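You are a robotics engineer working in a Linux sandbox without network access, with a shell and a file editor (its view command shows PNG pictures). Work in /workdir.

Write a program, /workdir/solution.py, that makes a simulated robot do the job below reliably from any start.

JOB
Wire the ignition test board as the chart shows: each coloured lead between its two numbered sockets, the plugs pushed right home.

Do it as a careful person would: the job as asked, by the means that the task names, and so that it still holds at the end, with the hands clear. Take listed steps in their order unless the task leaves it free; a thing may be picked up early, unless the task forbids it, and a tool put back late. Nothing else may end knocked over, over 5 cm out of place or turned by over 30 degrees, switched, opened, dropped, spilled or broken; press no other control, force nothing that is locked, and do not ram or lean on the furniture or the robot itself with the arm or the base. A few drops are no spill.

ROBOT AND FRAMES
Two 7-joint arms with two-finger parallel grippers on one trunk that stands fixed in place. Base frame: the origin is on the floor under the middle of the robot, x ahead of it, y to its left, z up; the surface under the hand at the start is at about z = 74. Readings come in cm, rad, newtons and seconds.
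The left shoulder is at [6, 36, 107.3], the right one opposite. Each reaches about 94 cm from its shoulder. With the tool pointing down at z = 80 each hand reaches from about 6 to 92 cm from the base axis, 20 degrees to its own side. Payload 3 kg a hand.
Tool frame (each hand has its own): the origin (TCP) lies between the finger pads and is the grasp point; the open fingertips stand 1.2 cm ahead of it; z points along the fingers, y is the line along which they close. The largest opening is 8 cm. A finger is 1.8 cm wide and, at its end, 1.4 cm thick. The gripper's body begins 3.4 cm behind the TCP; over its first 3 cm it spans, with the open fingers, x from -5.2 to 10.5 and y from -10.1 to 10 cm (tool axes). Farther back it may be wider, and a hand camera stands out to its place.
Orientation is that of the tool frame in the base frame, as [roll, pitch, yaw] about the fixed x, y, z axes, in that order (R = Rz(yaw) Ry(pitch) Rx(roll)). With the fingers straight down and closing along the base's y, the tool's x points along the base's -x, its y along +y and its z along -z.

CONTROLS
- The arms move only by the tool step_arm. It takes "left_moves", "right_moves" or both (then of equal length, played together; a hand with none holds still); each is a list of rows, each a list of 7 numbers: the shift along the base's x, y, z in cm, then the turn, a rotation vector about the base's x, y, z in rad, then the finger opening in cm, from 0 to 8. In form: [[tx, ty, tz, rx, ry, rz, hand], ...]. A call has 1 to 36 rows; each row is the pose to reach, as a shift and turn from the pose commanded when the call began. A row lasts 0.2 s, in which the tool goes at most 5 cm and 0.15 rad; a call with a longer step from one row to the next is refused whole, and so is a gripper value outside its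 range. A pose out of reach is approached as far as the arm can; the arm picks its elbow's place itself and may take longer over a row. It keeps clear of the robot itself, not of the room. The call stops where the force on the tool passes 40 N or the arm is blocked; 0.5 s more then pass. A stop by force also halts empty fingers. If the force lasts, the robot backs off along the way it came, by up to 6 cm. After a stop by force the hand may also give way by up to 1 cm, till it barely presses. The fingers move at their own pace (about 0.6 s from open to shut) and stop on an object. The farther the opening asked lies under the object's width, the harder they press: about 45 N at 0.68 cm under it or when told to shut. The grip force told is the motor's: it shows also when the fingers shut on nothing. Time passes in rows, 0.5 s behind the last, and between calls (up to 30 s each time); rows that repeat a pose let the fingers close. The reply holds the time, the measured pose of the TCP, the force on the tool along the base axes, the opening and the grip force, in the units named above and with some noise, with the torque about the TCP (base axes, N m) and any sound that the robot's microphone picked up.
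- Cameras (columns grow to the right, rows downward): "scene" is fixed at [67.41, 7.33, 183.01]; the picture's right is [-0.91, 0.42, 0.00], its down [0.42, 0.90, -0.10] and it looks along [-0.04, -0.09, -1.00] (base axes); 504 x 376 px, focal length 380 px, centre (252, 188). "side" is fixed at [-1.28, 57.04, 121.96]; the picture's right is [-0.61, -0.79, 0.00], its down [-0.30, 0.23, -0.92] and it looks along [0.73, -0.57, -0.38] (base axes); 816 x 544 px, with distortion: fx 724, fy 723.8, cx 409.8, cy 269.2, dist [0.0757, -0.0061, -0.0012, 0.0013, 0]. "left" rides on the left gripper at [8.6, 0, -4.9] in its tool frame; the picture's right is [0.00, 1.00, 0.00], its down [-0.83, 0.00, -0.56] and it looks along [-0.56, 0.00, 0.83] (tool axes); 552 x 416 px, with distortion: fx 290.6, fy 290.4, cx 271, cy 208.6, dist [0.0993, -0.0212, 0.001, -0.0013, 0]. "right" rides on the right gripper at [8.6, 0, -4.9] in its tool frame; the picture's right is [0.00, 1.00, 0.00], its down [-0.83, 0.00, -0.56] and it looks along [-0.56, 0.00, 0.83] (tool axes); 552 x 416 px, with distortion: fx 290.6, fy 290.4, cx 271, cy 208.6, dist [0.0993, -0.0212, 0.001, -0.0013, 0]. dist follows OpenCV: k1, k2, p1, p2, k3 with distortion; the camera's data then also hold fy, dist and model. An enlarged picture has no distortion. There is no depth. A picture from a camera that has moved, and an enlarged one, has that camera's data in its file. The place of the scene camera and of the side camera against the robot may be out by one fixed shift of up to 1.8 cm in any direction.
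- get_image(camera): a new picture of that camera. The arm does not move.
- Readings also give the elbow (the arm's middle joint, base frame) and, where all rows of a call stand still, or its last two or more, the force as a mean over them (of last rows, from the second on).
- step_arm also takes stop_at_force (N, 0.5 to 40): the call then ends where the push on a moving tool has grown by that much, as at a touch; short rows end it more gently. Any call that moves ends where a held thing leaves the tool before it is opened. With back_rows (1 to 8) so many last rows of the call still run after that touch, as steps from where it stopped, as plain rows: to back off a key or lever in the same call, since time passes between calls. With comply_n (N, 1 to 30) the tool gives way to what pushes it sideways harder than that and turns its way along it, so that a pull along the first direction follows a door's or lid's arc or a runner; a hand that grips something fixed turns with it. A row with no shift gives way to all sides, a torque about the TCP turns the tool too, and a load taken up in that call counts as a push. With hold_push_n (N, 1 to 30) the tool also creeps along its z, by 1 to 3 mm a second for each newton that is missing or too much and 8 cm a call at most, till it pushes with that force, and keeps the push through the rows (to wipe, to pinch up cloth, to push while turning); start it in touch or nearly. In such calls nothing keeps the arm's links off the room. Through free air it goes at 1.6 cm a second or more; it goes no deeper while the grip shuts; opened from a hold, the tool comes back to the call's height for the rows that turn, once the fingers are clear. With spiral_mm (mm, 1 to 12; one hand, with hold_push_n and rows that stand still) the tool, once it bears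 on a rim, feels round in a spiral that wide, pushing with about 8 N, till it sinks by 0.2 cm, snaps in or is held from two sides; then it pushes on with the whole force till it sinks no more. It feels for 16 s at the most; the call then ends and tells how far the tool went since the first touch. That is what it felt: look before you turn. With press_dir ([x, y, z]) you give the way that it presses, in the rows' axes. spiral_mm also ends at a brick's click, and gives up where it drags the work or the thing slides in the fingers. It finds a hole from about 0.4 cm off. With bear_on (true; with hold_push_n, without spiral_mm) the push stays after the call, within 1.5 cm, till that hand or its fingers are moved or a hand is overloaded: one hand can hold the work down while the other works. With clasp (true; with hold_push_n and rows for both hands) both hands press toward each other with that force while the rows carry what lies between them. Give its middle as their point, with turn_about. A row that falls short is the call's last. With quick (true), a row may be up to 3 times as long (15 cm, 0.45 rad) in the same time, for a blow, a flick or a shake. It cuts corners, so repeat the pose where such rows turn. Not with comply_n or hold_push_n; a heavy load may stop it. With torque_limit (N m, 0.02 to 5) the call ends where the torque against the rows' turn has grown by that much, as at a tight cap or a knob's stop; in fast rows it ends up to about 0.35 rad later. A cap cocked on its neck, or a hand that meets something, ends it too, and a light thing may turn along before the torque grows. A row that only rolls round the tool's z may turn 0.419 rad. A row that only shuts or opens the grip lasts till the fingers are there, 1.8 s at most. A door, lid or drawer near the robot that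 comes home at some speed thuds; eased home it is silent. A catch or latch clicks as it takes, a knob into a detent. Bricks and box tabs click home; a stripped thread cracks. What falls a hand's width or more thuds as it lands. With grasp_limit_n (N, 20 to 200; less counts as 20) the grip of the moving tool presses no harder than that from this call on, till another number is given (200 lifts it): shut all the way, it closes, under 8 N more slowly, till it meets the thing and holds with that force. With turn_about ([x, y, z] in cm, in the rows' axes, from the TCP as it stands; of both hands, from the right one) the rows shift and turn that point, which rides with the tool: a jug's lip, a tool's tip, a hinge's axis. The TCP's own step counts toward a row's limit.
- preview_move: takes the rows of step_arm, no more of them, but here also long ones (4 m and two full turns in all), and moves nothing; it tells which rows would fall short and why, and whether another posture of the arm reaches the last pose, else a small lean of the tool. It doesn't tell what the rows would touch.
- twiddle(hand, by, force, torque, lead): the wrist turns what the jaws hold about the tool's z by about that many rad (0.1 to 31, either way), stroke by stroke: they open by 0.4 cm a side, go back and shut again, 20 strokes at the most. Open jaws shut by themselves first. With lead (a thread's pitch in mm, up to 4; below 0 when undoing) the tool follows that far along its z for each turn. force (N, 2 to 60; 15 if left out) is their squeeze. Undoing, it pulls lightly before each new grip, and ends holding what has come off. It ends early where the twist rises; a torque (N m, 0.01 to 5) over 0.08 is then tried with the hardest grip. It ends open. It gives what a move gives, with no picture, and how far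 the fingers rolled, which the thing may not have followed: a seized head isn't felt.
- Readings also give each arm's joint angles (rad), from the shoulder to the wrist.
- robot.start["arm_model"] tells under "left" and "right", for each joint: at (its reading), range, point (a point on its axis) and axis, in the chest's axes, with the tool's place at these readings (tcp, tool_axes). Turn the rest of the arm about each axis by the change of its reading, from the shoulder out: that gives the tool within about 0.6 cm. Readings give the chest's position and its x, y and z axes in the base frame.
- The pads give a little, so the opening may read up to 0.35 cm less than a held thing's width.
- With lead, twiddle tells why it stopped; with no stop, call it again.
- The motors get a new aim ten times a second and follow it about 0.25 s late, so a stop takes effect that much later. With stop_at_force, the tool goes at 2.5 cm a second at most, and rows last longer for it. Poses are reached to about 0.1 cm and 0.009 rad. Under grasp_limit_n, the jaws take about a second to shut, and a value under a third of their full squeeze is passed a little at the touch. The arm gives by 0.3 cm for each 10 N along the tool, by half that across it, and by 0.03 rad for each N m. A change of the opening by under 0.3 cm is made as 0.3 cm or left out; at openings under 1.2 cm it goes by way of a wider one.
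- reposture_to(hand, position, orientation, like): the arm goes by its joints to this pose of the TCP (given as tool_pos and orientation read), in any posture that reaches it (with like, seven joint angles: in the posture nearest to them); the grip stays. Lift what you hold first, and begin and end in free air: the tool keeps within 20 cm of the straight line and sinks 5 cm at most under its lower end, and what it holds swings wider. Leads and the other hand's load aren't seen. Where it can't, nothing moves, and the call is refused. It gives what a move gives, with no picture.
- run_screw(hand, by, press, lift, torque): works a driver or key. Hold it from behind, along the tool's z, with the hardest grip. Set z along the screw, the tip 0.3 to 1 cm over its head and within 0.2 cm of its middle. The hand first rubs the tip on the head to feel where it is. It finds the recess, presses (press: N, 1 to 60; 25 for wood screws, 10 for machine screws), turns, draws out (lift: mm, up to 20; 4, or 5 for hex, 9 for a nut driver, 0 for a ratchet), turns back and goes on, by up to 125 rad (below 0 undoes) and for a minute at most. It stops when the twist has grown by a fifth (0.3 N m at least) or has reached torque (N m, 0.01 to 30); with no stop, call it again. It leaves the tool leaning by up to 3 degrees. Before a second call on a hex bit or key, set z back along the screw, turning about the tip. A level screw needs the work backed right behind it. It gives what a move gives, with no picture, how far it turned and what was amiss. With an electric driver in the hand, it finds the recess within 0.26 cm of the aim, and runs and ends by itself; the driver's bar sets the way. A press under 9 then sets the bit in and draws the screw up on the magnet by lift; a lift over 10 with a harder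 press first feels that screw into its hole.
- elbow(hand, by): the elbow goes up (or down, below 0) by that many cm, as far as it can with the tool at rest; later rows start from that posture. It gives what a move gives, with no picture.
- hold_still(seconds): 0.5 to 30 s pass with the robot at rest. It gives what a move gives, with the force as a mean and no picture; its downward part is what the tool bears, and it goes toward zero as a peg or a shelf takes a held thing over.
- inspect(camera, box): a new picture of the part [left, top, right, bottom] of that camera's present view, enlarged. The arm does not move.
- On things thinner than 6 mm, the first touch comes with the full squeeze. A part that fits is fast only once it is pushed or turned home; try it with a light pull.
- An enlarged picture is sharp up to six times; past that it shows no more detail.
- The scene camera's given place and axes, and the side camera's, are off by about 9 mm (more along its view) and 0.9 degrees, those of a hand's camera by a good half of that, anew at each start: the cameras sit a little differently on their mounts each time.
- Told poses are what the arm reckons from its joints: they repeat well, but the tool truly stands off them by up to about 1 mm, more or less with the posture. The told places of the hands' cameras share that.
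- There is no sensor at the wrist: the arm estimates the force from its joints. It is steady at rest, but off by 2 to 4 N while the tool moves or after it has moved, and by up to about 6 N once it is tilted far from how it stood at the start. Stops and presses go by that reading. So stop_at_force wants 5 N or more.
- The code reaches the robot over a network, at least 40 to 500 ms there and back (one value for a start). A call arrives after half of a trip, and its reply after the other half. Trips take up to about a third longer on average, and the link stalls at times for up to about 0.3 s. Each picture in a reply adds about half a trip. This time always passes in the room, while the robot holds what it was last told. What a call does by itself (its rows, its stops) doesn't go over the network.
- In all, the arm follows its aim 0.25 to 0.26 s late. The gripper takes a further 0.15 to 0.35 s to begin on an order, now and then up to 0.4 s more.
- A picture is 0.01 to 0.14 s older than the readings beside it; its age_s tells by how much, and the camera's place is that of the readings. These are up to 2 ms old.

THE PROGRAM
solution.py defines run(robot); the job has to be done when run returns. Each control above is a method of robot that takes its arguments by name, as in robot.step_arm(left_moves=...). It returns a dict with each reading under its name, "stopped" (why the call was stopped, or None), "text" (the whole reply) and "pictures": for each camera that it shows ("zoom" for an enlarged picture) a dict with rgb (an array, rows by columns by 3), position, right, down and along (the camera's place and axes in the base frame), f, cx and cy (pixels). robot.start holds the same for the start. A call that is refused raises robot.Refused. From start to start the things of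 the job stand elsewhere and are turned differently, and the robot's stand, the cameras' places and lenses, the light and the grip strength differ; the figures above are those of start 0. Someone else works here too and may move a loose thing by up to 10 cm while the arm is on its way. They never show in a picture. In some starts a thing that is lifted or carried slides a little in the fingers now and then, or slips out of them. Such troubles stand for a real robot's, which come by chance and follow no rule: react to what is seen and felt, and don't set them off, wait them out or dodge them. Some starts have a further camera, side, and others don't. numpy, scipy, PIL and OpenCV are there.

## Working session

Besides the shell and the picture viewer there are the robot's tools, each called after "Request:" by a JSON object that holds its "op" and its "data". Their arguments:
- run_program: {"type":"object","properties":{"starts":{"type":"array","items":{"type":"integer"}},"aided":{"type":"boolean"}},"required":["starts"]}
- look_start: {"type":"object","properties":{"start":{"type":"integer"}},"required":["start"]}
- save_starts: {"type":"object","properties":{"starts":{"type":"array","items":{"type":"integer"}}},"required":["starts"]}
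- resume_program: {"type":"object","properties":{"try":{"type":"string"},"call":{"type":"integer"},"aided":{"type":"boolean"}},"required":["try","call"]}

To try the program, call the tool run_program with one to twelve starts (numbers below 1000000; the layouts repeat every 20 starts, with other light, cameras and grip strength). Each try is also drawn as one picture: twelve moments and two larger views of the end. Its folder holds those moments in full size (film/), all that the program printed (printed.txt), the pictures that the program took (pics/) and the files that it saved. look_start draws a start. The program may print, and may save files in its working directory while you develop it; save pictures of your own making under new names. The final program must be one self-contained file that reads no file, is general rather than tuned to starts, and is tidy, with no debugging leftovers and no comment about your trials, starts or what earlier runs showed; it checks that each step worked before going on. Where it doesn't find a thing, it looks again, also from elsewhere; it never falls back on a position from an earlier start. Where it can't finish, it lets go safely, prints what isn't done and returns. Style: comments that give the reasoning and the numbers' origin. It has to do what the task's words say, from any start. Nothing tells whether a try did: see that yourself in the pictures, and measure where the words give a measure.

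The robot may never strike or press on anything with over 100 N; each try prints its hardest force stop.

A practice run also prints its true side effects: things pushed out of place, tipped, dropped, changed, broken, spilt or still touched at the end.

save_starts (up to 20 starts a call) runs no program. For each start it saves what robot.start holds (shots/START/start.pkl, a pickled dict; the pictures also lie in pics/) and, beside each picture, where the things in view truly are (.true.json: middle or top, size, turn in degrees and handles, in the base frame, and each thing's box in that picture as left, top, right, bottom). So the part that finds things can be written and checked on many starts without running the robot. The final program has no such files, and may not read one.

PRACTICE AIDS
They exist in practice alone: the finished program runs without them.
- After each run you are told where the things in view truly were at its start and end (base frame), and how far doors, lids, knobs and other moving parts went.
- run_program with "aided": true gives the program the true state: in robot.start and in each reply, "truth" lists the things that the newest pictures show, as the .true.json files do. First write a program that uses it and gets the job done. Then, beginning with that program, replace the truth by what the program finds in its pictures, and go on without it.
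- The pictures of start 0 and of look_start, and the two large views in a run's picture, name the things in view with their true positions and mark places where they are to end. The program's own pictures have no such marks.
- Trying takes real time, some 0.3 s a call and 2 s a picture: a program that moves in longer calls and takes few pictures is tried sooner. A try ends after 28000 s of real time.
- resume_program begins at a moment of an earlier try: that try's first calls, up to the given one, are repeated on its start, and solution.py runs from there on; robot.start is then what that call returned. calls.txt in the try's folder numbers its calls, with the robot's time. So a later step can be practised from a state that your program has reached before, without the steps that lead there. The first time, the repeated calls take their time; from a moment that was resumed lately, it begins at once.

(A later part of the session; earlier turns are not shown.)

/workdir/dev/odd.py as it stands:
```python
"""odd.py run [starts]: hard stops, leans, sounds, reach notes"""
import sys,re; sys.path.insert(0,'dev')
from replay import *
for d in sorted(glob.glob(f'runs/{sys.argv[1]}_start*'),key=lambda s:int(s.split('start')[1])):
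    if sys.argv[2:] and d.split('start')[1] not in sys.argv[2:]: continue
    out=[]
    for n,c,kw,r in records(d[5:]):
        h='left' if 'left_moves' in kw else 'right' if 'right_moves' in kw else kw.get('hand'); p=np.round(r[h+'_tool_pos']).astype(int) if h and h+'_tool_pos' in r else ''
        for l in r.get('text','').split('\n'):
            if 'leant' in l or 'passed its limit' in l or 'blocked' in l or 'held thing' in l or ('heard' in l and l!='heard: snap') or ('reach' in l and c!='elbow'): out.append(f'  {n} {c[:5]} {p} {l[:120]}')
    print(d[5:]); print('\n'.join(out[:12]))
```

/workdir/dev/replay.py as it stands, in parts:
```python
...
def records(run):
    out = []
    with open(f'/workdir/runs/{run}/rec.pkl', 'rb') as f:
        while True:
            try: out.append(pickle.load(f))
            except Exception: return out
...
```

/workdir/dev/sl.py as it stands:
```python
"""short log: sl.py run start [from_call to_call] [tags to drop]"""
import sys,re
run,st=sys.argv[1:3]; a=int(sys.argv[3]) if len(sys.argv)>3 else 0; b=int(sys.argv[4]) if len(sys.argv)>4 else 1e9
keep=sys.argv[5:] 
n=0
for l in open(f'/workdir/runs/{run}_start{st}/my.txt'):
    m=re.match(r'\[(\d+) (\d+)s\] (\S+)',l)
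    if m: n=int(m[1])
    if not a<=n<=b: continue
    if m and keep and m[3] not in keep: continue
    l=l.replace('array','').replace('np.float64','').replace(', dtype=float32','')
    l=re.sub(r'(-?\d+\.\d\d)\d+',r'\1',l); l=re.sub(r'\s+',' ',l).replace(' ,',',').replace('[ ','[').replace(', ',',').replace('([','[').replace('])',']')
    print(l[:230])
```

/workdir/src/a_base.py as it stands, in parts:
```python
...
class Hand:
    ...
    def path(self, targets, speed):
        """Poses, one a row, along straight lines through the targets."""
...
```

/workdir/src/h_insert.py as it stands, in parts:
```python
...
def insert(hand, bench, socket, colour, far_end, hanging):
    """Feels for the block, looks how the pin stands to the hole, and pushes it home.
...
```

Request:
{"op": "run_program", "data": {"starts": [1008,1016,1018,1019,1010,1014]}}

```text
start 1008: the program ran to its end; ended at 886 s after 446 calls; force stops 0; side effects: none; picture: runs/016_start1008/film.png
truly, at the start (base frame, cm): red lead middle [30.1, 25.1, 74.3]; red plug middle [29.6, 13.3, 74.6], turned -170.0 degrees; red plug middle [34.7, 14.2, 74.6], turned 11.0 degrees; blue lead middle [46.0, 21.5, 74.3]; blue plug middle [42.4, 10.3, 74.6], turned 175.0 degrees; blue plug middle [47.6, 9.8, 74.6], turned -4.0 degrees; white lead middle [53.2, 28.9, 74.3]; white plug middle [49.0, 17.8, 74.6], turned 173.0 degrees; white plug middle [54.2, 17.1, 74.6], turned -8.0 degrees; yellow lead middle [34.1, -52.8, 74.3]; yellow plug middle [28.8, -42.3, 74.6], turned -166.0 degrees; yellow plug middle [33.8, -41.0, 74.6], turned 15.0 degrees; green lead middle [48.1, -50.1, 74.5]; green plug middle [42.1, -40.4, 74.6], turned -167.0 degrees; green plug middle [46.4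, -38.3, 74.6], turned 15.0 degrees; black lead middle [51.3, -50.1, 74.3]
truly, at the end (base frame, cm): red lead middle [42.4, -6.1, 80.1]; red plug middle [32.3, -10.6, 79.2], turned 173.0 degrees; red plug middle [40.7, 2.0, 79.2], turned -165.0 degrees; blue lead middle [43.0, -8.2, 81.5]; blue plug middle [40.6, -1.4, 79.2], turned -148.0 degrees; blue plug middle [32.3, -13.9, 79.2], turned -59.0 degrees; white lead middle [42.8, 0.8, 80.3]; white plug middle [32.7, 0.6, 79.2], turned -156.0 degrees; white plug middle [40.5, -4.8, 79.2], turned 22.0 degrees; yellow lead middle [47.3, -33.9, 77.7]; yellow plug middle [45.2, -49.3, 74.6], turned 172.0 degrees; yellow plug middle [39.9, -27.4, 79.2], turned -174.0 degrees; green lead middle [33.6, -27.4, 79.8]; green plug middle [31.9, -27.2, 79.2], turned -176.0 degrees; green plug middle [32.2, -17.4, 79.2], turned -90.0 degrees; black lead middle [51.3, -50.1, 74.3]

start 1016: the program ran to its end; ended at 1117 s after 561 calls; force stops 1, the hardest at 40 N; side effects: none; picture: runs/016_start1016/film.png
truly, at the start (base frame, cm): red lead middle [44.0, 40.6, 74.3]; red plug middle [37.8, 30.6, 74.6], turned 161.0 degrees; red plug middle [42.5, 28.9, 74.6], turned 167.0 degrees; blue lead middle [48.9, 38.6, 74.4]; blue plug middle [50.3, 26.8, 74.6], turned 15.0 degrees; blue plug middle [53.9, 28.4, 74.6], turned 10.0 degrees; white lead middle [65.8, 40.1, 74.3]; white plug middle [61.6, 29.0, 74.6], turned 172.0 degrees; white plug middle [66.8, 28.3, 74.6], turned -8.0 degrees; yellow lead middle [34.4, -37.4, 74.3]; yellow plug middle [33.8, -25.6, 74.6], turned 170.0 degrees; yellow plug middle [38.9, -26.5, 74.6], turned -9.0 degrees; green lead middle [47.2, -38.2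, 74.3]; green plug middle [45.1, -26.6, 74.6], turned 177.0 degrees; green plug middle [50.3, -26.8, 74.6], turned -3.0 degrees; black lead middle [55.8, -34.4, 74.3]
truly, at the end (base frame, cm): red lead middle [45.8, 10.5, 80.3]; red plug middle [35.8, 5.7, 79.2], turned 111.0 degrees; red plug middle [43.6, 18.7, 79.2], turned -162.0 degrees; blue lead middle [45.6, 9.0, 79.8]; blue plug middle [35.8, 2.4, 79.2], turned 178.0 degrees; blue plug middle [43.6, 15.3, 79.2], turned 56.0 degrees; white lead middle [45.7, 17.3, 80.6]; white plug middle [35.6, 16.9, 79.2], turned -163.0 degrees; white plug middle [43.7, 11.9, 79.2], turned 9.0 degrees; yellow lead middle [44.4, 1.6, 81.4]; yellow plug middle [35.7, 13.4, 79.2], turned 24.0 degrees; yellow plug middle [44.1, -10.7, 79.2], turned -7.0 degrees; green lead middle [43.4, -7.1, 81.5]; green plug middle [36.1, -10.9, 79.2], turned -17.0 degrees; green plug middle [35.9, -1.0, 79.2], turned -52.0 degrees; black lead middle [46.9, -6.1, 82.4]

start 1018: the program ran to its end; ended at 1602 s after 688 calls; force stops 0; side effects: tb black b is still touched; tb black lead is still touched; picture: runs/016_start1018/film.png
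truly, at the start (base frame, cm): red lead middle [47.0, 30.0, 74.3]; red plug middle [45.5, 18.3, 74.6], turned -175.0 degrees; red plug middle [50.7, 18.8, 74.6], turned 5.0 degrees; blue lead middle [57.3, 32.8, 74.4]; blue plug middle [54.1, 20.9, 74.6], turned 175.0 degrees; blue plug middle [59.4, 21.7, 74.6], turned -178.0 degrees; white lead middle [62.1, 27.5, 74.3]; white plug middle [63.9, 15.8, 74.6], turned 20.0 degrees; white plug middle [68.7, 17.7, 74.6], turned 22.0 degrees; yellow lead middle [42.6, -46.2, 74.2]; yellow plug middle [46.8, -35.1, 74.6], turned -34.0 degrees; yellow plug middle [51.1, -38.0, 74.6], turned -34.0 degrees; green lead middle [57.8, -43.7, 74.3]; green plug middle [58.4, -31.9, 74.6], turned 164.0 degrees; green plug middle [63.4, -33.4, 74.6], turned -16.0 degrees; black lead middle [73.0, -46.1, 74.3]
truly, at the end (base frame, cm): red lead middle [55.0, -0.7, 80.5]; red plug middle [45.0, -5.5, 79.2], turned 174.0 degrees; red plug middle [53.3, 7.1, 79.2], turned -176.0 degrees; blue lead middle [55.2, -3.4, 80.1]; blue plug middle [53.2, 3.7, 79.2], turned -165.0 degrees; blue plug middle [44.9, -8.9, 79.2], turned -41.0 degrees; white lead middle [53.8, 8.1, 80.1]; white plug middle [45.2, 5.6, 79.2], turned -149.0 degrees; white plug middle [53.1, 0.3, 79.2], turned 10.0 degrees; yellow lead middle [53.8, -9.9, 81.9]; yellow plug middle [45.2, 2.2, 79.2], turned 33.0 degrees; yellow plug middle [52.5, -22.3, 79.2], turned -8.0 degrees; green lead middle [58.2, -23.3, 79.2]; green plug middle [60.1, -32.7, 75.3], turned 101.0 degrees; green plug middle [62.3, -32.5, 75.0], turned 142.0 degrees; black lead middle [51.1, -30.2, 78.6]
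CAPPED

start 1019: the program ran to its end; ended at 1328 s after 587 calls; force stops 0; side effects: none; picture: runs/016_start1019/film.png
truly, at the start (base frame, cm): red lead middle [35.2, 24.6, 74.3]; red plug middle [33.1, 13.0, 74.6], turned -178.0 degrees; red plug middle [38.3, 13.2, 74.6], turned 2.0 degrees; blue lead middle [49.1, 25.0, 74.3]; blue plug middle [44.9, 14.0, 74.6], turned 171.0 degrees; blue plug middle [50.0, 13.3, 74.6], turned 171.0 degrees; white lead middle [65.9, 25.4, 74.2]; white plug middle [60.6, 15.1, 74.6], turned 162.0 degrees; white plug middle [65.5, 13.4, 74.6], turned -18.0 degrees; yellow lead middle [40.1, -53.2, 74.4]; yellow plug middle [35.0, -42.6, 74.6], turned 12.0 degrees; yellow plug middle [39.9, -41.3, 74.6], turned 1.0 degrees; green lead middle [43.3, -49.3, 74.3]; green plug middle [46.1, -37.9, 74.6], turned 154.0 degrees; green plug middle [50.7, -40.3, 74.6], turned 156.0 degrees; black lead middle [62.6, -52.2, 74.3]
truly, at the end (base frame, cm): red lead middle [47.9, -5.7, 80.3]; red plug middle [37.4, -10.4, 79.2], turned 173.0 degrees; red plug middle [45.9, 2.0, 79.2], turned -174.0 degrees; blue lead middle [47.7, -8.8, 80.5]; blue plug middle [45.8, -1.3, 79.2], turned -154.0 degrees; blue plug middle [37.3, -13.8, 79.2], turned -60.0 degrees; white lead middle [44.7, 4.0, 80.9]; white plug middle [37.9, 0.8, 79.2], turned -89.0 degrees; white plug middle [45.7, -4.7, 79.2], turned 25.0 degrees; yellow lead middle [46.2, -14.8, 82.3]; yellow plug middle [37.8, -2.7, 79.2], turned 32.0 degrees; yellow plug middle [44.7, -27.3, 79.2], turned -6.0 degrees; green lead middle [42.9, -22.9, 79.4]; green plug middle [36.7, -27.0, 79.4], turned -22.0 degrees; green plug middle [37.1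, -17.1, 79.2], turned -164.0 degrees; black lead middle [48.0, -22.4, 82.6]

start 1010: the program ran to its end; ended at 1434 s after 669 calls; force stops 0; side effects: none; picture: runs/016_start1010/film.png
truly, at the start (base frame, cm): red lead middle [42.7, 25.7, 74.4]; red plug middle [42.1, 13.8, 74.6], turned -174.0 degrees; red plug middle [46.6, 14.8, 74.6], turned -166.0 degrees; blue lead middle [47.4, 25.6, 74.3]; blue plug middle [51.9, 14.4, 74.6], turned -147.0 degrees; blue plug middle [56.0, 17.9, 74.6], turned -149.0 degrees; white lead middle [65.8, 27.6, 74.3]; white plug middle [60.9, 16.8, 74.6], turned 168.0 degrees; white plug middle [66.0, 15.7, 74.6], turned -12.0 degrees; yellow lead middle [46.6, -53.0, 74.3]; yellow plug middle [39.8, -43.4, 74.6], turned -157.0 degrees; yellow plug middle [44.6, -41.4, 74.6], turned 23.0 degrees; green lead middle [56.6, -52.7, 74.3]; green plug middle [49.4, -43.4, 74.6], turned -154.0 degrees; green plug middle [54.0, -41.2, 74.6], turned 26.0 degrees; black lead middle [68.4, -51.8, 74.3]
truly, at the end (base frame, cm): red lead middle [47.9, -0.8, 83.1]; red plug middle [50.4, 3.6, 79.2], turned -159.0 degrees; red plug middle [41.8, -8.8, 79.2], turned 103.0 degrees; blue lead middle [51.9, -6.4, 80.0]; blue plug middle [41.6, -12.3, 79.2], turned -176.0 degrees; blue plug middle [50.2, 0.1, 79.2], turned -146.0 degrees; white lead middle [50.5, 4.7, 79.7]; white plug middle [42.3, 2.3, 79.2], turned -132.0 degrees; white plug middle [50.1, -3.2, 79.2], turned -2.0 degrees; yellow lead middle [49.7, -12.6, 81.5]; yellow plug middle [42.2, -1.1, 79.2], turned 45.0 degrees; yellow plug middle [48.9, -25.8, 79.2], turned -15.0 degrees; green lead middle [47.4, -23.8, 80.9]; green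 plug middle [41.4, -15.6, 79.2], turned -26.0 degrees; green plug middle [40.9, -25.4, 79.2], turned -30.0 degrees; black lead middle [52.7, -19.3, 82.1]

start 1014: the program ran to its end; ended at 1168 s after 576 calls; force stops 4, the hardest at 40 N; side effects: none; picture: runs/016_start1014/film.png
truly, at the start (base frame, cm): red lead middle [36.0, 38.4, 74.5]; red plug middle [29.4, 28.8, 74.6], turned -27.0 degrees; red plug middle [33.9, 26.8, 74.6], turned -29.0 degrees; blue lead middle [38.4, 36.2, 74.4]; blue plug middle [41.8, 24.7, 74.6], turned -149.0 degrees; blue plug middle [46.2, 27.5, 74.6], turned -154.0 degrees; white lead middle [49.9, 38.6, 74.3]; white plug middle [51.0, 26.9, 74.6], turned -162.0 degrees; white plug middle [55.9, 28.5, 74.6], turned 18.0 degrees; yellow lead middle [29.7, -38.1, 74.3]; yellow plug middle [30.5, -26.3, 74.6], turned 163.0 degrees; yellow plug middle [35.4, -27.8, 74.6], turned -16.0 degrees; green lead middle [47.6, -35.6, 74.3]; green plug middle [41.9, -25.3, 74.6], turned -162.0 degrees; green plug middle [46.8, -23.8, 74.6], turned 18.0 degrees; black lead middle [55.0, -36.2, 74.3]
truly, at the end (base frame, cm): red lead middle [36.2, 14.6, 79.3]; red plug middle [32.2, 3.6, 79.2], turned 47.0 degrees; red plug middle [40.3, 16.4, 79.2], turned 26.0 degrees; blue lead middle [42.3, 6.7, 80.7]; blue plug middle [40.2, 13.0, 79.2], turned -151.0 degrees; blue plug middle [32.2, 0.2, 79.2], turned -55.0 degrees; white lead middle [41.1, 16.2, 80.7]; white plug middle [32.3, 14.8, 79.2], turned 27.0 degrees; white plug middle [40.2, 9.6, 79.2], turned 2.0 degrees; yellow lead middle [40.7, -0.6, 81.5]; yellow plug middle [32.2, 11.3, 79.2], turned 32.0 degrees; yellow plug middle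 [40.1, -13.0, 79.2], turned -7.0 degrees; green lead middle [39.4, -9.4, 81.5]; green plug middle [32.1, -13.0, 79.2], turned -18.0 degrees; green plug middle [32.2, -3.1, 79.2], turned -47.0 degrees; black lead middle [42.9, -8.5, 82.4]
```

```bash
cd /workdir && python3 dev/sl.py 016 1008 270 500; python3 dev/odd.py 016
```

```text
[270 558s] body {'plain': 1.0} -0.22 
[275 564s] push True [-0.02 -0.01 -0.93 ] 0.92 0.62 [-0.9 -0.6 1.1] 1.11 [] 
[281 581s] share right ['green','yellow','black'] 
[287 591s] plugs green [([46.34,-38.36,109.5,-1.5,0. ],[0.98,0.99]),([42.02,-40.43,102.75,0.,0. ],[0.98,0.98])] [0.99,0.99,0.98,0.98,0.54,0.52,0.51,0.53] [] 
[287 591s] grasps [((-0.29),1),((-0.23),0)] 0 
[287 591s] landing 11.0 0.0 
[289 595s] close [42.02 -40.42 103.12 2. 0. ] [0.98 0.98 1. ] [42.02 -40.42 74.70] [] 
[293 601s] picked 0.03 1.07 [42.11 -40.58 75.31] [-0.9 -0.8 1.3] 
[296 608s] elbow left 31.80 18.99 [1.42,-0.65,-1.50,2.61,1.12,1.07,-0.85] 
[298 613s] meet [41.41 -33.98 118.06 ] [] 
[300 616s] pin 0.4 [-1.6 2.6 2.6] [0.5 -0.4 1.6] 1.07 
[305 627s] regripped 1.11 [5.7 -4.3 -1.1] [-1.4 2.3 2.5] 0.04 
[307 632s] yaws 12 12 [(1.45,-170),(1.47,-170),(1.73,-180),(1.73,-180)] 22 
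[313 656s] tip [0.03 -0.10 -0. ] [0.08 0.09 0.21] -0.21 1.5 0.59 1.11 [] 
[314 658s] body {'green': 1.0} -1.50 
[319 664s] push True [0.05 0.05 -0.95 ] 0.95 0.64 [0.4 -1.8 1.8] 1.11 [] 
[323 675s] unwind left [1.30,-0.14,-1.42,2.59,1.40,1.51,-0.98] 
[325 680s] raised [0.58,-0.00,-0.20,2.62,-0.00,0.51,0.37] 
[326 681s] unwound [0.58,-0.00,-0.20,2.62,-0.00,0.51,0.37] 0.05 
[332 691s] plugs green [([36.63,-49.9,298.5,6.,0. ],[0.99,0.99])] [0.99,0.99,0.91] [] 
[332 691s] grasps [((-0.23),0)] 0 
[332 691s] landing 11.0 0.00 
[334 698s] close [36.66 -49.88 297.75 10. 0. ] [0.97 0.98 0.99] [36.66 -49.88 74.87] [] 
[338 704s] picked 0.08 1.07 [36.51 -49.7 75.33] [-0.5 0.5 2. ] 
[342 715s] meet [41.11 -33.98 96.06 ] [] 
[344 718s] pin 0.42 [-0.6 0.9 2.9] [-0.1 -0.1 1. ] 1.07 
[349 728s] regripped 1.11 [4.8 -4.2 -0.3] [-1.2 1.7 2.5] 0.01 
[351 734s] yaws 10 12 [(0.79,-10),(1.22,-170),(1.46,0),(1.48,-180)] 19 
[355 743s] tip [0.07 0.02 -0. ] [-0.18 -0.00 0.27] -0.27 -0.75 0.59 1.11 [] 
[356 746s] body {'green': 1.0} -1.28 
[361 751s] push True [0.05 0.00 -0.91 ] 0.90 0.60 [-1.1 -1. 1. ] 1.11 [] 
[370 770s] plugs yellow [([27.24,-42.73,102.75,0.,0. ],[0.97,0.99]),([41.14,-47.89,28.5,7.5,0.03],[0.92,0.96])] [0.94,0.98,0.94,0.97,0.59,0.58,0.98,0.57] [] 
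[370 770s] grasps [((-0.29),1)] 0 
[370 770s] landing 11.0 0.00 
[372 774s] close [41.12 -47.88 28.12 6.5 0.05 ] [0.91 0.95 1. ] [41.12 -47.88 74.85] [] 
[376 780s] picked 0.01 1.05 [41.06 -47.87 75.37] [-1.4 -0.3 -0.2] 
[380 789s] meet [41.41 -33.98 118.06 ] [] 
[382 793s] pin 0.42 [-1.6 2.4 2.3] [-0.1 -0.9 2.5] 1.05 
[387 803s] regripped 1.11 [4.8 -5. 0.3] [-1.1 2.1 3.2] 0.06 
[389 809s] yaws 5 12 [(-0.06,-20),(-0.0,-10),(0.04,-20),(0.04,-10)] 8 
[394 826s] tip None [0.39 0.00 0.20] -0.20 -0.37 0.45 1.09 [] 
[395 828s] yaws 5 12 [(-0.06,-20),(-0.0,-10),(0.04,-20),(0.04,-10)] 8 
[398 833s] tip [0.07 -0.08 -0. ] [-0.03 0.01 0.21] -0.21 -0.37 0.66 1.09 [] 
[399 836s] body {'yellow': 1.0} -1.05 
[402 839s] push True [-0.04 0.07 -0.91 ] 1.1 0.54 [-2.3 1.9 1.1] 1.09 [] 
yellow lead: the right hand cannot reach [39. -27. 92.] 
[405 845s] TROUBLE [37.41 -27.93 82.78] 1.89 
[406 846s] unwind right [-1.67,-0.06,1.75,3.02,-0.64,-0.13,0.56] 
yellow lead: the right hand cannot reach [48. -48. 89.] 
[407 846s] TROUBLE [37.41 -27.93 82.78] 1.89 
[408 847s] unwind right [-1.67,-0.06,1.75,3.02,-0.64,-0.13,0.56] 
yellow lead: the right hand cannot reach [48. -48. 89.] 
[409 848s] TROUBLE [37.4 -27.93 82.78] 1.89 
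[410 849s] unwind right [-1.67,-0.06,1.75,3.02,-0.64,-0.13,0.56] 
yellow lead: the right hand cannot reach [48. -48. 89.] 
[411 850s] TROUBLE [37.4 -27.93 82.78] 1.89 
[412 851s] unwind right [-1.67,-0.06,1.75,3.02,-0.64,-0.13,0.56] 
yellow lead: the right hand cannot reach [48. -48. 89.] 
[413 852s] TROUBLE [37.41 -27.93 82.78] 1.89 
[414 853s] unwind right [-1.67,-0.06,1.75,3.02,-0.64,-0.13,0.56] 
yellow lead: the right hand cannot reach [48. -48. 89.] 
[415 854s] TROUBLE [37.4 -27.93 82.78] 1.89 
[416 855s] unwind right [-1.67,-0.06,1.75,3.02,-0.64,-0.13,0.56] 
yellow lead: the right hand cannot reach [48. -48. 89.] 
[417 856s] TROUBLE [37.41 -27.93 82.78] 1.89 
[418 856s] unwind right [-1.67,-0.06,1.75,3.02,-0.64,-0.13,0.56] 
yellow lead: the right hand cannot reach [48. -48. 89.] 
[419 857s] TROUBLE [37.41 -27.94 82.78] 1.89 
[420 858s] unwind right [-1.67,-0.06,1.75,3.02,-0.64,-0.13,0.56] 
yellow lead: the right hand cannot reach [48. -48. 89.] 
[421 859s] TROUBLE [37.4 -27.93 82.78] 1.89 
[422 860s] unwind right [-1.67,-0.06,1.75,3.02,-0.64,-0.13,0.56] 
black lead: the right hand cannot reach [48. -48. 89.] 
[423 861s] TROUBLE [37.4 -27.94 82.78] 1.89 
[424 862s] unwind right [-1.67,-0.06,1.75,3.02,-0.64,-0.13,0.56] 
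black lead: the right hand cannot reach [48. -48. 89.] 
[425 863s] TROUBLE [37.41 -27.93 82.78] 1.89 
[426 864s] unwind right [-1.67,-0.06,1.75,3.02,-0.64,-0.13,0.56] 
black lead: the right hand cannot reach [48. -48. 89.] 
[427 865s] TROUBLE [37.41 -27.93 82.78] 1.89 
[428 866s] unwind right [-1.67,-0.06,1.75,3.02,-0.64,-0.13,0.56] 
black lead: the right hand cannot reach [48. -48. 89.] 
[429 866s] TROUBLE [37.4 -27.93 82.78] 1.89 
[430 867s] unwind right [-1.67,-0.06,1.75,3.02,-0.64,-0.13,0.56] 
black lead: the right hand cannot reach [48. -48. 89.] 
[431 868s] TROUBLE [37.41 -27.93 82.78] 1.89 
[432 869s] unwind right [-1.67,-0.06,1.75,3.02,-0.64,-0.13,0.56] 
black lead: the right hand cannot reach [48. -48. 89.] 
[433 870s] TROUBLE [37.4 -27.93 82.78] 1.89 
[434 871s] unwind right [-1.67,-0.06,1.75,3.02,-0.64,-0.13,0.56] 
black lead: the right hand cannot reach [48. -48. 89.] 
[435 872s] TROUBLE [37.41 -27.94 82.78] 1.89 
[436 873s] unwind right [-1.67,-0.06,1.75,3.02,-0.64,-0.13,0.56] 
black lead: the right hand cannot reach [48. -48. 89.] 
[437 874s] TROUBLE [37.4 -27.94 82.78] 1.89 
[438 875s] unwind right [-1.67,-0.06,1.75,3.02,-0.64,-0.13,0.56] 
black lead: the right hand cannot reach [48. -48. 89.] 
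[439 876s] TROUBLE [37.4 -27.93 82.78] 1.89 
Not done: the right hand cannot reach [42. -40. 102.] 
cpu 45.8 
016_start1008
  405 step_ [ 37 -28  83] right hand out of reach, approached as far as the arm can: row 2 (row 2: the arm would meet the robot's body; short by 0
  406 step_ [ 37 -28  83] right hand out of reach, approached as far as the arm can: row 1 (row 1: joint 4 at its end (1 is at the shoulder); shor
  407 step_ [ 37 -28  83] right hand out of reach, approached as far as the arm can: row 1 (row 1: the arm would meet the robot's body; short by 2
  408 step_ [ 37 -28  83] right hand out of reach, approached as far as the arm can: row 1 (row 1: joint 4 at its end (1 is at the shoulder); shor
  409 step_ [ 37 -28  83] right hand out of reach, approached as far as the arm can: row 1 (row 1: the arm would meet the robot's body; short by 2
  410 step_ [ 37 -28  83] right hand out of reach, approached as far as the arm can: row 1 (row 1: joint 4 at its end (1 is at the shoulder); shor
  411 step_ [ 37 -28  83] right hand out of reach, approached as far as the arm can: row 1 (row 1: the arm would meet the robot's body; short by 2
  412 step_ [ 37 -28  83] right hand out of reach, approached as far as the arm can: row 1 (row 1: joint 4 at its end (1 is at the shoulder); shor
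  413 step_ [ 37 -28  83] right hand out of reach, approached as far as the arm can: row 1 (row 1: the arm would meet the robot's body; short by 2
  414 step_ [ 37 -28  83] right hand out of reach, approached as far as the arm can: row 1 (row 1: joint 4 at its end (1 is at the shoulder); shor
  415 step_ [ 37 -28  83] right hand out of reach, approached as far as the arm can: row 1 (row 1: the arm would meet the robot's body; short by 2
  416 step_ [ 37 -28  83] right hand out of reach, approached as far as the arm can: row 1 (row 1: joint 4 at its end (1 is at the shoulder); shor
016_start1010
  568 step_ [50  4 82] heard: pop
  569 step_ [ 50   4 122] heard: pop
  612 step_ [39 25 85] stopped in row 6 (left hand): the held thing left the tool; the commanded pose is now the measured one
016_start1014
  55 step_ [46 28 75] stopped in row 1 (left hand): the force on the tool passed its limit at 40 N (the readings are from after the stop); the
  67 step_ [42 25 75] stopped in row 4 (left hand): the force on the tool passed its limit at 40 N (the readings are from after the stop); the
  285 step_ [41 37 75] stopped in row 1 (left hand): the force on the tool passed its limit at 40 N (the readings are from after the stop); the
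  533 step_ [ 41 -33  75] stopped in row 4 (right hand): the force on the tool passed its limit at 40 N (the readings are from after the stop); th
016_start1016
  214 step_ [63 37 75] stopped in row 7 (left hand): the force on the tool passed its limit at 40 N (the readings are from after the stop); the
016_start1018

016_start1019
  224 step_ [44  6 95] heard: thud
  426 step_ [ 45 -27  81] heard: pop
```

```bash
cd /workdir && for s in 1016 1018 1019 1010 1014; do echo "== $s"; python3 dev/sl.py 016 $s 0 2000 TROUBLE CAUGHT POP cord unplug checked share REACH; done
```

```text
== 1016
The chart says: {'red': [1,8],'blue': [2,9],'yellow': [5,7],'green': [10,12],'white': [3,6],'black': [4,11]} 
[43 78s] share left ['red','blue','white'] 
[211 409s] cord grasp 3.62 ((6.60),5.46) 
[215 424s] cord [62.64 36.60 75.27] ((20.0),(0.0)) 75.23 0.23 [-1.2 0.2 1.1] 
[307 611s] share right ['green','yellow','black'] 
[561 1117s] checked [1,2,3,4,5,6,7,8,9,10,11,12] 
All twelve plugs are home. 
cpu 63.6 
== 1018
The chart says: {'red': [1,8],'blue': [2,9],'yellow': [5,7],'green': [10,12],'white': [3,6],'black': [4,11]} 
[43 100s] share left ['blue','red','white'] 
[276 661s] share right ['yellow','green','black'] 
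green lead: the green plug is not where it was seen 
[367 880s] TROUBLE [62.16 -32.33 78.86] 4.69 
green lead: the green plug is not where it was seen 
[375 902s] TROUBLE [62.14 -32.4 78.84] 4.69 
[381 916s] cord grasp inf None 
green lead: the green lead cannot be got at 
[381 916s] TROUBLE [56.94 -33.84 92.03] 8.0 
green lead: the green plug is not where it was seen 
[388 931s] TROUBLE [62.13 -32.41 78.79] 4.69 
[394 944s] cord grasp inf None 
green lead: the green lead cannot be got at 
[394 944s] TROUBLE [56.82 -33.79 92.04] 8.0 
[399 952s] cord grasp inf None 
green lead: the green lead cannot be got at 
[399 952s] TROUBLE [56.89 -33.89 92.03] 8.0 
green lead: the green plug is not where it was seen 
[406 968s] TROUBLE [62.25 -32.32 78.9 ] 4.69 
[412 981s] cord grasp inf None 
green lead: the green lead cannot be got at 
[412 981s] TROUBLE [56.88 -33.85 92.03] 8.0 
[417 989s] cord grasp inf None 
green lead: the green lead cannot be got at 
[417 989s] TROUBLE [56.89 -34.03 92.07] 8.0 
[422 997s] cord grasp 1.75 ((9.79),4.30) 
[426 1013s] cord [69.43 -49.21 75.34] ((-50.0),(0.0)) 75.22 0.23 [0. 0. 0.6] 
black lead: the pin did not go into socket 4 
[520 1233s] TROUBLE [54.74 -10.02 81.38] 1.11 
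black lead: the pin did not go into socket 4 
[577 1355s] TROUBLE [54.7 -10.06 81.2 ] 1.11 
black lead: the pin did not go into socket 4 
[631 1475s] TROUBLE [54.72 -10.03 81.08] 1.12 
black lead: the pin did not go into socket 4 
[685 1592s] TROUBLE [54.68 -10.07 81.29] 1.11 
CAPPED 
cpu 108.3 
== 1019
The chart says: {'red': [1,8],'blue': [2,9],'yellow': [5,7],'green': [10,12],'white': [3,6],'black': [4,11]} 
[43 95s] share left ['blue','red','white'] 
[207 459s] cord grasp 3.33 ((6.80),5.46) 
[211 473s] cord [62.51 20.94 75.29] ((20.0),(0.0)) 75.23 0.21 [-2.2 0.2 2.6] 
[298 679s] share right ['green','yellow','black'] 
[337 767s] CAUGHT [1.94 -2.10 -0.55 ] [0.8 0.1 4.2] 
[426 964s] POP [44.57 -27.26 81.37] 1.13 
[458 1028s] checked [1,2,3,5,6,8,9,10,12] 
[587 1328s] checked [1,2,3,4,5,6,7,8,9,10,11,12] 
All twelve plugs are home. 
cpu 63.3 
== 1010
The chart says: {'red': [1,8],'blue': [2,9],'yellow': [5,7],'green': [10,12],'white': [3,6],'black': [4,11]} 
[43 86s] share left ['blue','red','white'] 
[277 594s] share right ['green','yellow','black'] 
The red plug has come out of socket 8. 
[541 1174s] checked [1,2,3,4,5,6,7,9,10,11,12] 
[553 1196s] share left ['red'] 
[567 1224s] unplug 1.08 [0.04 -0.06 0.07] [-3.1 -3.7 1.3] 
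[568 1227s] POP [50.33 3.72 81.96] 1.08 
[569 1232s] POP [50.35 3.64 122.03] 1.08 
[599 1297s] checked [1,2,3,4,5,6,7,9,10,11,12] 
red lead: left hand: stopped in row 6 (left hand): the held thing left the tool; the commanded pose is now the measured one 
[612 1321s] TROUBLE [38.98 24.86 85.31] 0.0 
[653 1407s] share right [] 
[669 1434s] checked [1,2,3,4,5,6,7,8,9,10,11,12] 
All twelve plugs are home. 
cpu 70.2 
== 1014
The chart says: {'red': [1,8],'blue': [2,9],'yellow': [5,7],'green': [10,12],'white': [3,6],'black': [4,11]} 
[43 81s] share left ['blue','red','white'] 
blue lead: the fingers missed the blue plug 
[55 100s] TROUBLE [45.97 27.54 75.34] 2.03 
[227 444s] cord grasp -0.02 ((17.80),3.0) 
[231 454s] cord [46.48 40.83 75.20] ((-59.99),(0.0)) 75.23 0.2 [-0.2 -1.7 0.9] 
[316 628s] share right ['green','yellow','black'] 
[576 1168s] checked [1,2,3,4,5,6,7,8,9,10,11,12] 
All twelve plugs are home. 
cpu 61.7 
```

```bash
cd /workdir && cat dev/jq.py; python3 dev/jq.py 016_start1008 right 305 407 | cut -c1-150
```

```text
"""jq.py run_start hand from to : joint angles after each move of that hand"""
import sys; sys.path.insert(0,'dev')
from replay import *
from scipy.spatial.transform import Rotation as Rot
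name,h=sys.argv[1:3]; R=records(name); last=None
for n,call,kw,r in R[int(sys.argv[3]):int(sys.argv[4])+1]:
    if h+'_moves' in kw or kw.get('hand')==h:
        q=np.array(r[h+'_joint angles'])
        if last is not None and abs(q-last).max()<.25 and call=='step_arm' and 'reach' not in r['text']: continue
        last=q
        M=Rot.from_euler('xyz',r[h+'_orientation']).as_matrix(); yaw=np.degrees(np.arctan2(M[1,1],M[0,1]))-90
        print(n,call[:5],np.round(r[h+'_tool_pos']).astype(int),np.round(M[:,2],1),f'{(yaw+180)%360-180:.0f}',q.round(1),'REACH' if 'reach' in r['text'] else '')
305 step_ [ 41 -37 118] [-0.   1.  -0.2] -90 [-0.7 -0.3  0.1  2.4  1.1  2.   0.9] 
308 step_ [ 42 -51 118] [-0.  0. -1.] 69 [-0.3 -0.5 -0.1  2.3 -0.   1.4 -1.6] 
309 step_ [ 42 -55 118] [-0.2 -0.  -1. ] -170 [ 0.1 -0.4 -0.4  2.1 -0.3  1.6 -3.6] 
310 step_ [ 32 -28  94] [-0.2 -0.  -1. ] -170 [ 0.4 -0.5 -0.1  2.9 -0.   1.  -3. ] 
311 step_ [ 32 -28  82] [-0.2 -0.  -1. ] -170 [ 0.4 -0.1 -0.1  3.   0.   0.5 -3.1] 
322 step_ [ 35 -27  92] [-0.2 -0.  -1. ] -170 [ 0.4 -0.4 -0.1  2.9 -0.   0.8 -3. ] 
328 step_ [ 39 -46  93] [ 0.  -0.5 -0.9] 90 [-0.4 -0.4  0.3  2.9 -0.7  0.6 -1.2] 
333 step_ [ 37 -50  79] [ 0.  0. -1.] -62 [-0.6  0.2  0.2  2.9 -0.2  0.1  0.8] 
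339 step_ [ 39 -50  85] [-0.  0. -1.] -62 [-0.8 -0.1  0.4  2.9  0.1  0.4  0.6] 
340 step_ [ 41 -36  97] [-0.  0. -1.] 90 [-0.1 -0.5  0.1  2.8  0.1  0.8 -1.6] 
346 step_ [ 41 -40 101] [ 0.   0.7 -0.7] -77 [-0.3 -0.3 -0.2  2.6  0.7  1.3  0.5] 
347 step_ [ 41 -40 101] [-0.   0.7 -0.7] -89 [-0.3 -0.3 -0.1  2.6  0.7  1.3  0.8] 
348 step_ [ 41 -37  96] [ 0.   1.  -0.2] -90 [-0.3  0.1 -0.2  2.5  1.   1.7  0.4] 
352 step_ [ 33 -17  94] [ 0.2 -0.  -1. ] -10 [ 0.2 -0.6  0.6  3.   0.3  0.5  0.7] 
353 step_ [ 32 -18  82] [ 0.2 -0.  -1. ] -10 [-0.9 -0.2  1.8  3.   0.5 -0.   0.6] 
354 step_ [ 32 -18  81] [ 0.2 -0.  -1. ] -10 [-1.4 -0.2  2.2  3.   0.3 -0.1  0.7] 
363 step_ [ 30 -17  82] [ 0.2 -0.  -1. ] -10 [-0.7 -0.2  1.8  3.   0.7 -0.   0.5] 
364 step_ [ 31 -15  92] [ 0.2 -0.  -1. ] -10 [-0.1 -0.7  1.1  3.   0.8  0.6  0.4] 
366 step_ [ 39 -46  93] [-0.  -0.5 -0.9] 90 [-0.6 -0.4  0.5  2.9 -0.6  0.6 -1.2] 
371 step_ [ 41 -48  79] [ 0. -0. -1.] 29 [-0.6  0.2  0.2  2.8 -0.3  0.1 -0.6] 
377 step_ [ 41 -48  85] [ 0. -0. -1.] 28 [-0.8 -0.   0.4  2.8  0.1  0.4 -0.9] 
378 step_ [ 41 -36 119] [-0.  0. -1.] 90 [-0.3 -0.7  0.2  2.4  0.1  1.4 -1.7] 
384 step_ [ 41 -40 123] [ 0.   0.7 -0.7] -77 [-0.7 -0.5  0.2  2.2  0.7  1.9  0.7] 
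385 step_ [ 41 -40 123] [-0.   0.7 -0.7] -90 [-0.8 -0.5  0.2  2.2  0.7  1.9  1. ] 
386 step_ [ 41 -37 118] [-0.   1.  -0.2] -90 [-0.7 -0.3  0.1  2.4  1.1  2.   0.9] 
390 step_ [ 39 -55 118] [ 0.2 -0.1 -1. ] -20 [-0.6 -0.7  0.1  2.5  0.1  1.2 -0.2] 
391 step_ [ 40 -27  94] [ 0.2 -0.1 -1. ] -20 [-0.3 -0.5  0.7  2.9  0.4  0.5  0.4] 
392 step_ [ 40 -27  82] [ 0.2 -0.1 -1. ] -20 [-1.7 -0.2  2.   3.  -0.1 -0.   0.8] 
393 step_ [ 40 -27  81] [ 0.2 -0.1 -1. ] -20 [-2.  -0.2  2.3  2.9 -0.1 -0.1  0.8] 
396 step_ [ 40 -28  82] [ 0.2  0.  -1. ] 10 [-2.5 -0.1  2.6  3.  -0.5 -0.1  0.5] 
404 step_ [ 37 -28  82] [ 0.2  0.  -1. ] 10 [-1.9 -0.1  2.   3.  -0.6 -0.2  0.5] 
405 step_ [ 37 -28  83] [ 0.2  0.  -1. ] 10 [-1.7 -0.1  1.8  3.  -0.6 -0.1  0.6] REACH
406 step_ [ 37 -28  83] [ 0.2  0.  -1. ] 10 [-1.7 -0.1  1.8  3.  -0.6 -0.1  0.6] REACH
407 step_ [ 37 -28  83] [ 0.2  0.  -1. ] 10 [-1.7 -0.1  1.8  3.  -0.6 -0.1  0.6] REACH
```

```bash
cd /workdir && cat dev/replay.py; python3 - <<'EOF'
import sys; sys.path.insert(0,'dev')
from replay import *
for n,c,kw,r in records('016_start1008'):
    if n in (404,405,406,407,408): print(n,c,[np.round(x,2).tolist() for x in kw.get('right_moves',[])][-1:], len(kw.get('right_moves',[])), r['text'][:700],'\n')
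EOF
```

```text
"""Offline access to a recorded run."""
import pickle, glob, cv2, numpy as np, types, os
np.set_printoptions(precision=3, suppress=True, linewidth=170)
def module(*extra):
    m = types.ModuleType('sol'); src = ''.join(open(f).read() for f in sorted(glob.glob('/workdir/src/*.py')) + list(extra))
    open('/tmp/sol_%d.py'%os.getpid(), 'w').write(src)
    exec(compile(src, '/tmp/sol_%d.py'%os.getpid(), 'exec'), m.__dict__)
    m.note = lambda *a: print(*[round(float(v), 3) if isinstance(v, (float, np.floating)) else v for v in a]); m.true_plugs = lambda c: []
    return m
def records(run):
    out = []
    with open(f'/workdir/runs/{run}/rec.pkl', 'rb') as f:
        while True:
            try: out.append(pickle.load(f))
            except Exception: return out
import functools
@functools.lru_cache(None)
def files(run):
    """call number -> number in the picture files' names"""
    nums = sorted({int(os.path.basename(f).split('_')[0]) for f in glob.glob(f'/workdir/runs/{run}/pics/*.png')})
    calls = [r[0] for r in records(run) if r[3].get('pictures')]
    if len(nums) > len(calls): nums = nums[len(nums) - len(calls):] if calls[0] else nums[:1] + nums[len(nums) - len(calls) + 1:]
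    return dict(zip(calls, nums))
def pic_file(run, n):
    return glob.glob(f'/workdir/runs/{run}/pics/{files(run)[n]:03d}_*.png')[0]
def with_rgb(run, rec):
    n, name, kw, r = rec; r = dict(r)
    if r.get('pictures'):
        k = files(run)[n]
        r['pictures'] = {c: dict(p, rgb=cv2.imread(f'/workdir/runs/{run}/pics/{k:03d}_{c}.png')[..., ::-1].copy()) for c, p in r['pictures'].items()}
    return r
class End(BaseException): pass
class Replay:
    class Refused(Exception): pass
    def __init__(s, run):
        s.run = run; s.recs = records(run); s.start = with_rgb(run, s.recs[0]); s.n = 0; s.truth = None
    def __getattr__(s, name):
        def f(**kw):
            s.n += 1
            if s.n >= len(s.recs) or s.recs[s.n][1] != name: raise End(f'{s.n} {name}')
            r = with_rgb(s.run, s.recs[s.n])
            if r.get('pictures'): s.truth = r.get('truth')
            return r
        return f
def view_at(m, run, recs, n, errors):
    """The View of call n, as the program would have built it."""
    _, name, kw, r = recs[n]; r = with_rgb(run, recs[n]); h = kw['camera']
    last = next(x[3] for x in recs[n::-1] if 'left_tool_pos' in x[3])
    hand = m.Hand.__new__(m.Hand); hand.name = h; hand.side = 1 if h == 'left' else -1; hand.reading = last; hand.mount_error = np.array(errors[h])
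    v = m.View(list(r['pictures'].values())[0], hand); v.truth = r.get('truth'); v.reading = last
    return v
404 step_arm [[-2.56, -0.45, 2.5, 0.0, 0.0, 0.0, 1.9]] 9 t: 843.6
left_tool_pos: [46.04, 20.0, 104.11]
left_orientation: [-1.573, 0.004, 3.14]
left_contact_force: [-0.9, 0.4, 3.5]
left_wrist_torque: [0.04, 0.18, -0.01]
left_width: 3.61
left_grasp_force: 0.1
left_joint angles: [0.361, -0.024, -0.494, 2.581, 1.454, 1.632, -0.997]
left_elbow: [13.5, 37.4, 139.11]
right_tool_pos: [37.27, -27.89, 82.29]
right_orientation: [-3.14, 0.21, -2.967]
right_contact_force: [-0.2, -0.8, -0.7]
right_wrist_torque: [0.15, 0.06, -0.18]
right_width: 1.89
right_grasp_force: 0.1
right_joint angles: [-1.883, -0.084, 1.99, 3.03, -0.583, -0.159, 0.529]
right_elbow: [15.0, -32.59, 138.49]
right joints allow a turn about the tool's z of: [1.571, -0.524]
chest position: [0.0 

405 step_arm [[1.97, 0.55, 9.58, -0.0, -0.0, -0.0, 1.9]] 20 t: 844.7
left_tool_pos: [46.04, 20.01, 104.1]
left_orientation: [-1.573, 0.004, -3.142]
left_contact_force: [-1.0, 0.2, 3.5]
left_wrist_torque: [0.06, 0.17, -0.08]
left_width: 3.61
left_grasp_force: 0.1
left_joint angles: [0.361, -0.024, -0.494, 2.581, 1.454, 1.632, -0.997]
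left_elbow: [13.5, 37.4, 139.11]
right_tool_pos: [37.41, -27.93, 82.78]
right_orientation: [-3.14, 0.21, -2.967]
right_contact_force: [-1.1, -0.7, -0.1]
right_wrist_torque: [0.0, -0.05, -0.16]
right_width: 1.89
right_grasp_force: 0.1
right_joint angles: [-1.672, -0.065, 1.759, 3.025, -0.641, -0.131, 0.564]
right_elbow: [14.4, -33.19, 138.69]
right hand out of reach, approached as far as the arm can: row 2 (row 2: the arm  

406 step_arm [[1.59, 0.0, 16.0, 0.0, 0.0, 0.0, 1.9]] 13 t: 845.6
left_tool_pos: [46.04, 20.01, 104.11]
left_orientation: [-1.573, 0.004, -3.142]
left_contact_force: [-1.1, 0.3, 3.5]
left_wrist_torque: [0.05, 0.18, -0.06]
left_width: 3.61
left_grasp_force: 0.1
left_joint angles: [0.361, -0.024, -0.494, 2.581, 1.454, 1.632, -0.997]
left_elbow: [13.5, 37.4, 139.11]
right_tool_pos: [37.4, -27.94, 82.78]
right_orientation: [-3.14, 0.21, -2.967]
right_contact_force: [-1.2, -0.7, -0.2]
right_wrist_torque: [-0.01, -0.05, -0.16]
right_width: 1.89
right_grasp_force: 0.0
right_joint angles: [-1.672, -0.065, 1.759, 3.025, -0.641, -0.131, 0.564]
right_elbow: [14.4, -33.19, 138.69]
right hand out of reach, approached as far as the arm can: row 1 (row 1: joint  

407 step_arm [[10.21, -20.05, 6.22, -0.02, 0.21, -0.17, 1.9]] 11 t: 846.5
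left_tool_pos: [46.04, 20.01, 104.11]
left_orientation: [-1.573, 0.004, -3.142]
left_contact_force: [-1.1, 0.4, 3.3]
left_wrist_torque: [0.03, 0.18, -0.07]
left_width: 3.61
left_grasp_force: 0.0
left_joint angles: [0.361, -0.024, -0.494, 2.581, 1.454, 1.632, -0.997]
left_elbow: [13.5, 37.4, 139.11]
right_tool_pos: [37.41, -27.93, 82.78]
right_orientation: [-3.14, 0.21, -2.967]
right_contact_force: [-1.1, -0.8, -0.1]
right_wrist_torque: [-0.01, -0.05, -0.16]
right_width: 1.89
right_grasp_force: 0.0
right_joint angles: [-1.672, -0.065, 1.759, 3.025, -0.641, -0.131, 0.564]
right_elbow: [14.4, -33.19, 138.69]
right hand out of reach, approached as far as the arm can: row 1 (row 1: the a 

408 step_arm [[1.59, 0.0, 16.0, 0.0, 0.0, 0.0, 1.9]] 13 t: 847.4
left_tool_pos: [46.04, 20.01, 104.11]
left_orientation: [-1.573, 0.004, -3.142]
left_contact_force: [-1.0, 0.2, 3.5]
left_wrist_torque: [0.05, 0.18, -0.07]
left_width: 3.61
left_grasp_force: 0.0
left_joint angles: [0.361, -0.024, -0.494, 2.581, 1.454, 1.632, -0.997]
left_elbow: [13.5, 37.4, 139.11]
right_tool_pos: [37.41, -27.93, 82.78]
right_orientation: [-3.14, 0.21, -2.967]
right_contact_force: [-1.2, -0.8, -0.1]
right_wrist_torque: [0.0, -0.05, -0.16]
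right_width: 1.89
right_grasp_force: 0.1
right_joint angles: [-1.672, -0.065, 1.759, 3.025, -0.641, -0.131, 0.564]
right_elbow: [14.4, -33.19, 138.69]
right hand out of reach, approached as far as the arm can: row 1 (row 1: joint 4 
```

```bash
cd /workdir && python3 - <<'EOF'
import sys; sys.path.insert(0,'dev')
from replay import *
for n,c,kw,r in records('016_start1008'):
    if n in (405,406,407): print(n,[l for l in r['text'].split('\n') if 'reach' in l])
for run,ns in (('016_start1014',(53,54,55,66,67,284,285,532,533)),('016_start1016',(213,214))):
  for n,c,kw,r in records(run):
    if n in ns:
        h='left' if 'left_moves' in kw else 'right'
        print(n,c,len(kw[h+'_moves']),np.round(kw[h+'_moves'][-1],2),kw.get('stop_at_force'),r[h+'_tool_pos'],r[h+'_contact_force'],r[h+'_width'],str(r['stopped'])[:50])
EOF
grep -h "board" runs/016_start1014/my.txt runs/016_start1016/my.txt | cut -c1-80; cat dev/res.py dev/x4.py
```

```text
405 ["right hand out of reach, approached as far as the arm can: row 2 (row 2: the arm would meet the robot's body; short by 0.6 cm and 0.0 rad)"]
406 ['right hand out of reach, approached as far as the arm can: row 1 (row 1: joint 4 at its end (1 is at the shoulder); short by 1.2 cm and 0.0 rad)']
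407 ["right hand out of reach, approached as far as the arm can: row 1 (row 1: the arm would meet the robot's body; short by 2.7 cm and 0.035 rad)"]
53 step_arm 1 [-0.02  0.09 -1.94 -0.   -0.   -0.    2.3 ] None [46.09, 27.6, 76.8] [-1.1, -1.3, 1.0] 2.26 None
54 step_arm 4 [ 0.02 -0.04 -1.59 -0.    0.    0.01  2.3 ] 14 [46.11, 27.57, 75.23] [0.5, -0.2, 0.5] 2.26 None
55 step_arm 2 [0. 0. 0. 0. 0. 0. 0.] None [45.97, 27.54, 75.34] [-0.7, -1.0, -0.3] 2.03 stopped in row 1 (left hand): the force on the too
66 step_arm 1 [-0.01 -0.03 -1.86 -0.   -0.01  0.    2.3 ] None [41.61, 24.72, 76.82] [-0.3, 1.2, 0.8] 2.32 None
67 step_arm 4 [ 0.09  0.03 -1.61  0.    0.    0.    2.3 ] 14 [41.64, 24.8, 75.25] [-1.5, -0.8, 2.1] 2.32 stopped in row 4 (left hand): the force on the too
284 step_arm 4 [-0.03  0.03 -1.65  0.    0.   -0.    2.3 ] 14 [40.95, 37.19, 75.24] [-2.6, -0.8, 4.8] 2.29 None
285 step_arm 2 [0. 0. 0. 0. 0. 0. 0.] None [40.97, 37.18, 75.28] [-0.5, -1.9, 1.0] 1.08 stopped in row 1 (left hand): the force on the too
532 step_arm 1 [ 0.02 -0.01 -1.85 -0.    0.   -0.    2.3 ] None [40.81, -33.33, 76.9] [-0.5, 0.5, -0.8] 2.28 None
533 step_arm 4 [-0.02 -0.   -1.69 -0.    0.    0.01  2.3 ] 14 [40.79, -33.32, 75.19] [0.6, 0.2, 0.0] 2.28 stopped in row 4 (right hand): the force on the to
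213 step_arm 1 [ 0.09 -0.03 -1.85  0.   -0.   -0.    5.47] None [62.68, 36.63, 76.92] [0.8, 2.4, 0.9] 5.47 None
214 step_arm 7 [-0.04 -0.02 -2.05  0.   -0.   -0.    5.47] 8 [62.73, 36.54, 75.23] [-1.0, -0.2, 0.9] 5.47 stopped in row 7 (left hand): the force on the too
[26 44s] board [32.134  0.155 77.909] -0.129 [51, 50] 0.439 [array([-0.525,  0.3
[26 42s] board [35.87   2.313 77.971] 1.027 [54, 52] 0.333 [array([-0.366,  0.10

def resumed(robot, run_name):
    import pickle
    o, ax, err, cream, co, cax = pickle.load(open(f'/workdir/runs/{run_name}/cal.pkl', 'rb'))
    start = dict(robot.start); start['pictures'] = {n: robot.get_image(camera=n)['pictures'][n] for n in ('left', 'right')}
    robot.start = start
    hands = [Hand(robot, "left", 1), Hand(robot, "right", -1)]
    hands[0].other, hands[1].other = hands[1], hands[0]
    for h in hands:
        h.mount_error, h.cream = err[h.name], cream[h.name]
        if h.width < 1.3: h.opening = 0
    pickle.dump((o, ax, err, cream, co, cax), open('cal.pkl', 'wb'))
    return hands, Bench(Frame(o, ax), Frame(co, cax))

def run(robot):
    hands, bench = resumed(robot, '013_start0')
    hand, helper = hands
    hand.opening = 1.9
    hole = bench.hole(1)
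    helper.move(Frame(hole + (-4, -16, 9), tool_axes(80, 35)), opening=8)
    for dz in (0, 2, 2, 3, 4, 5):
        if dz: hand.move(hand.pose.shifted(dz * UP), speed=CARRY)
        helper.zoom(hand.pose.origin, 16); note('up', hand.pose.origin, hand.force, true_plugs('red'))
    hand.look()
```

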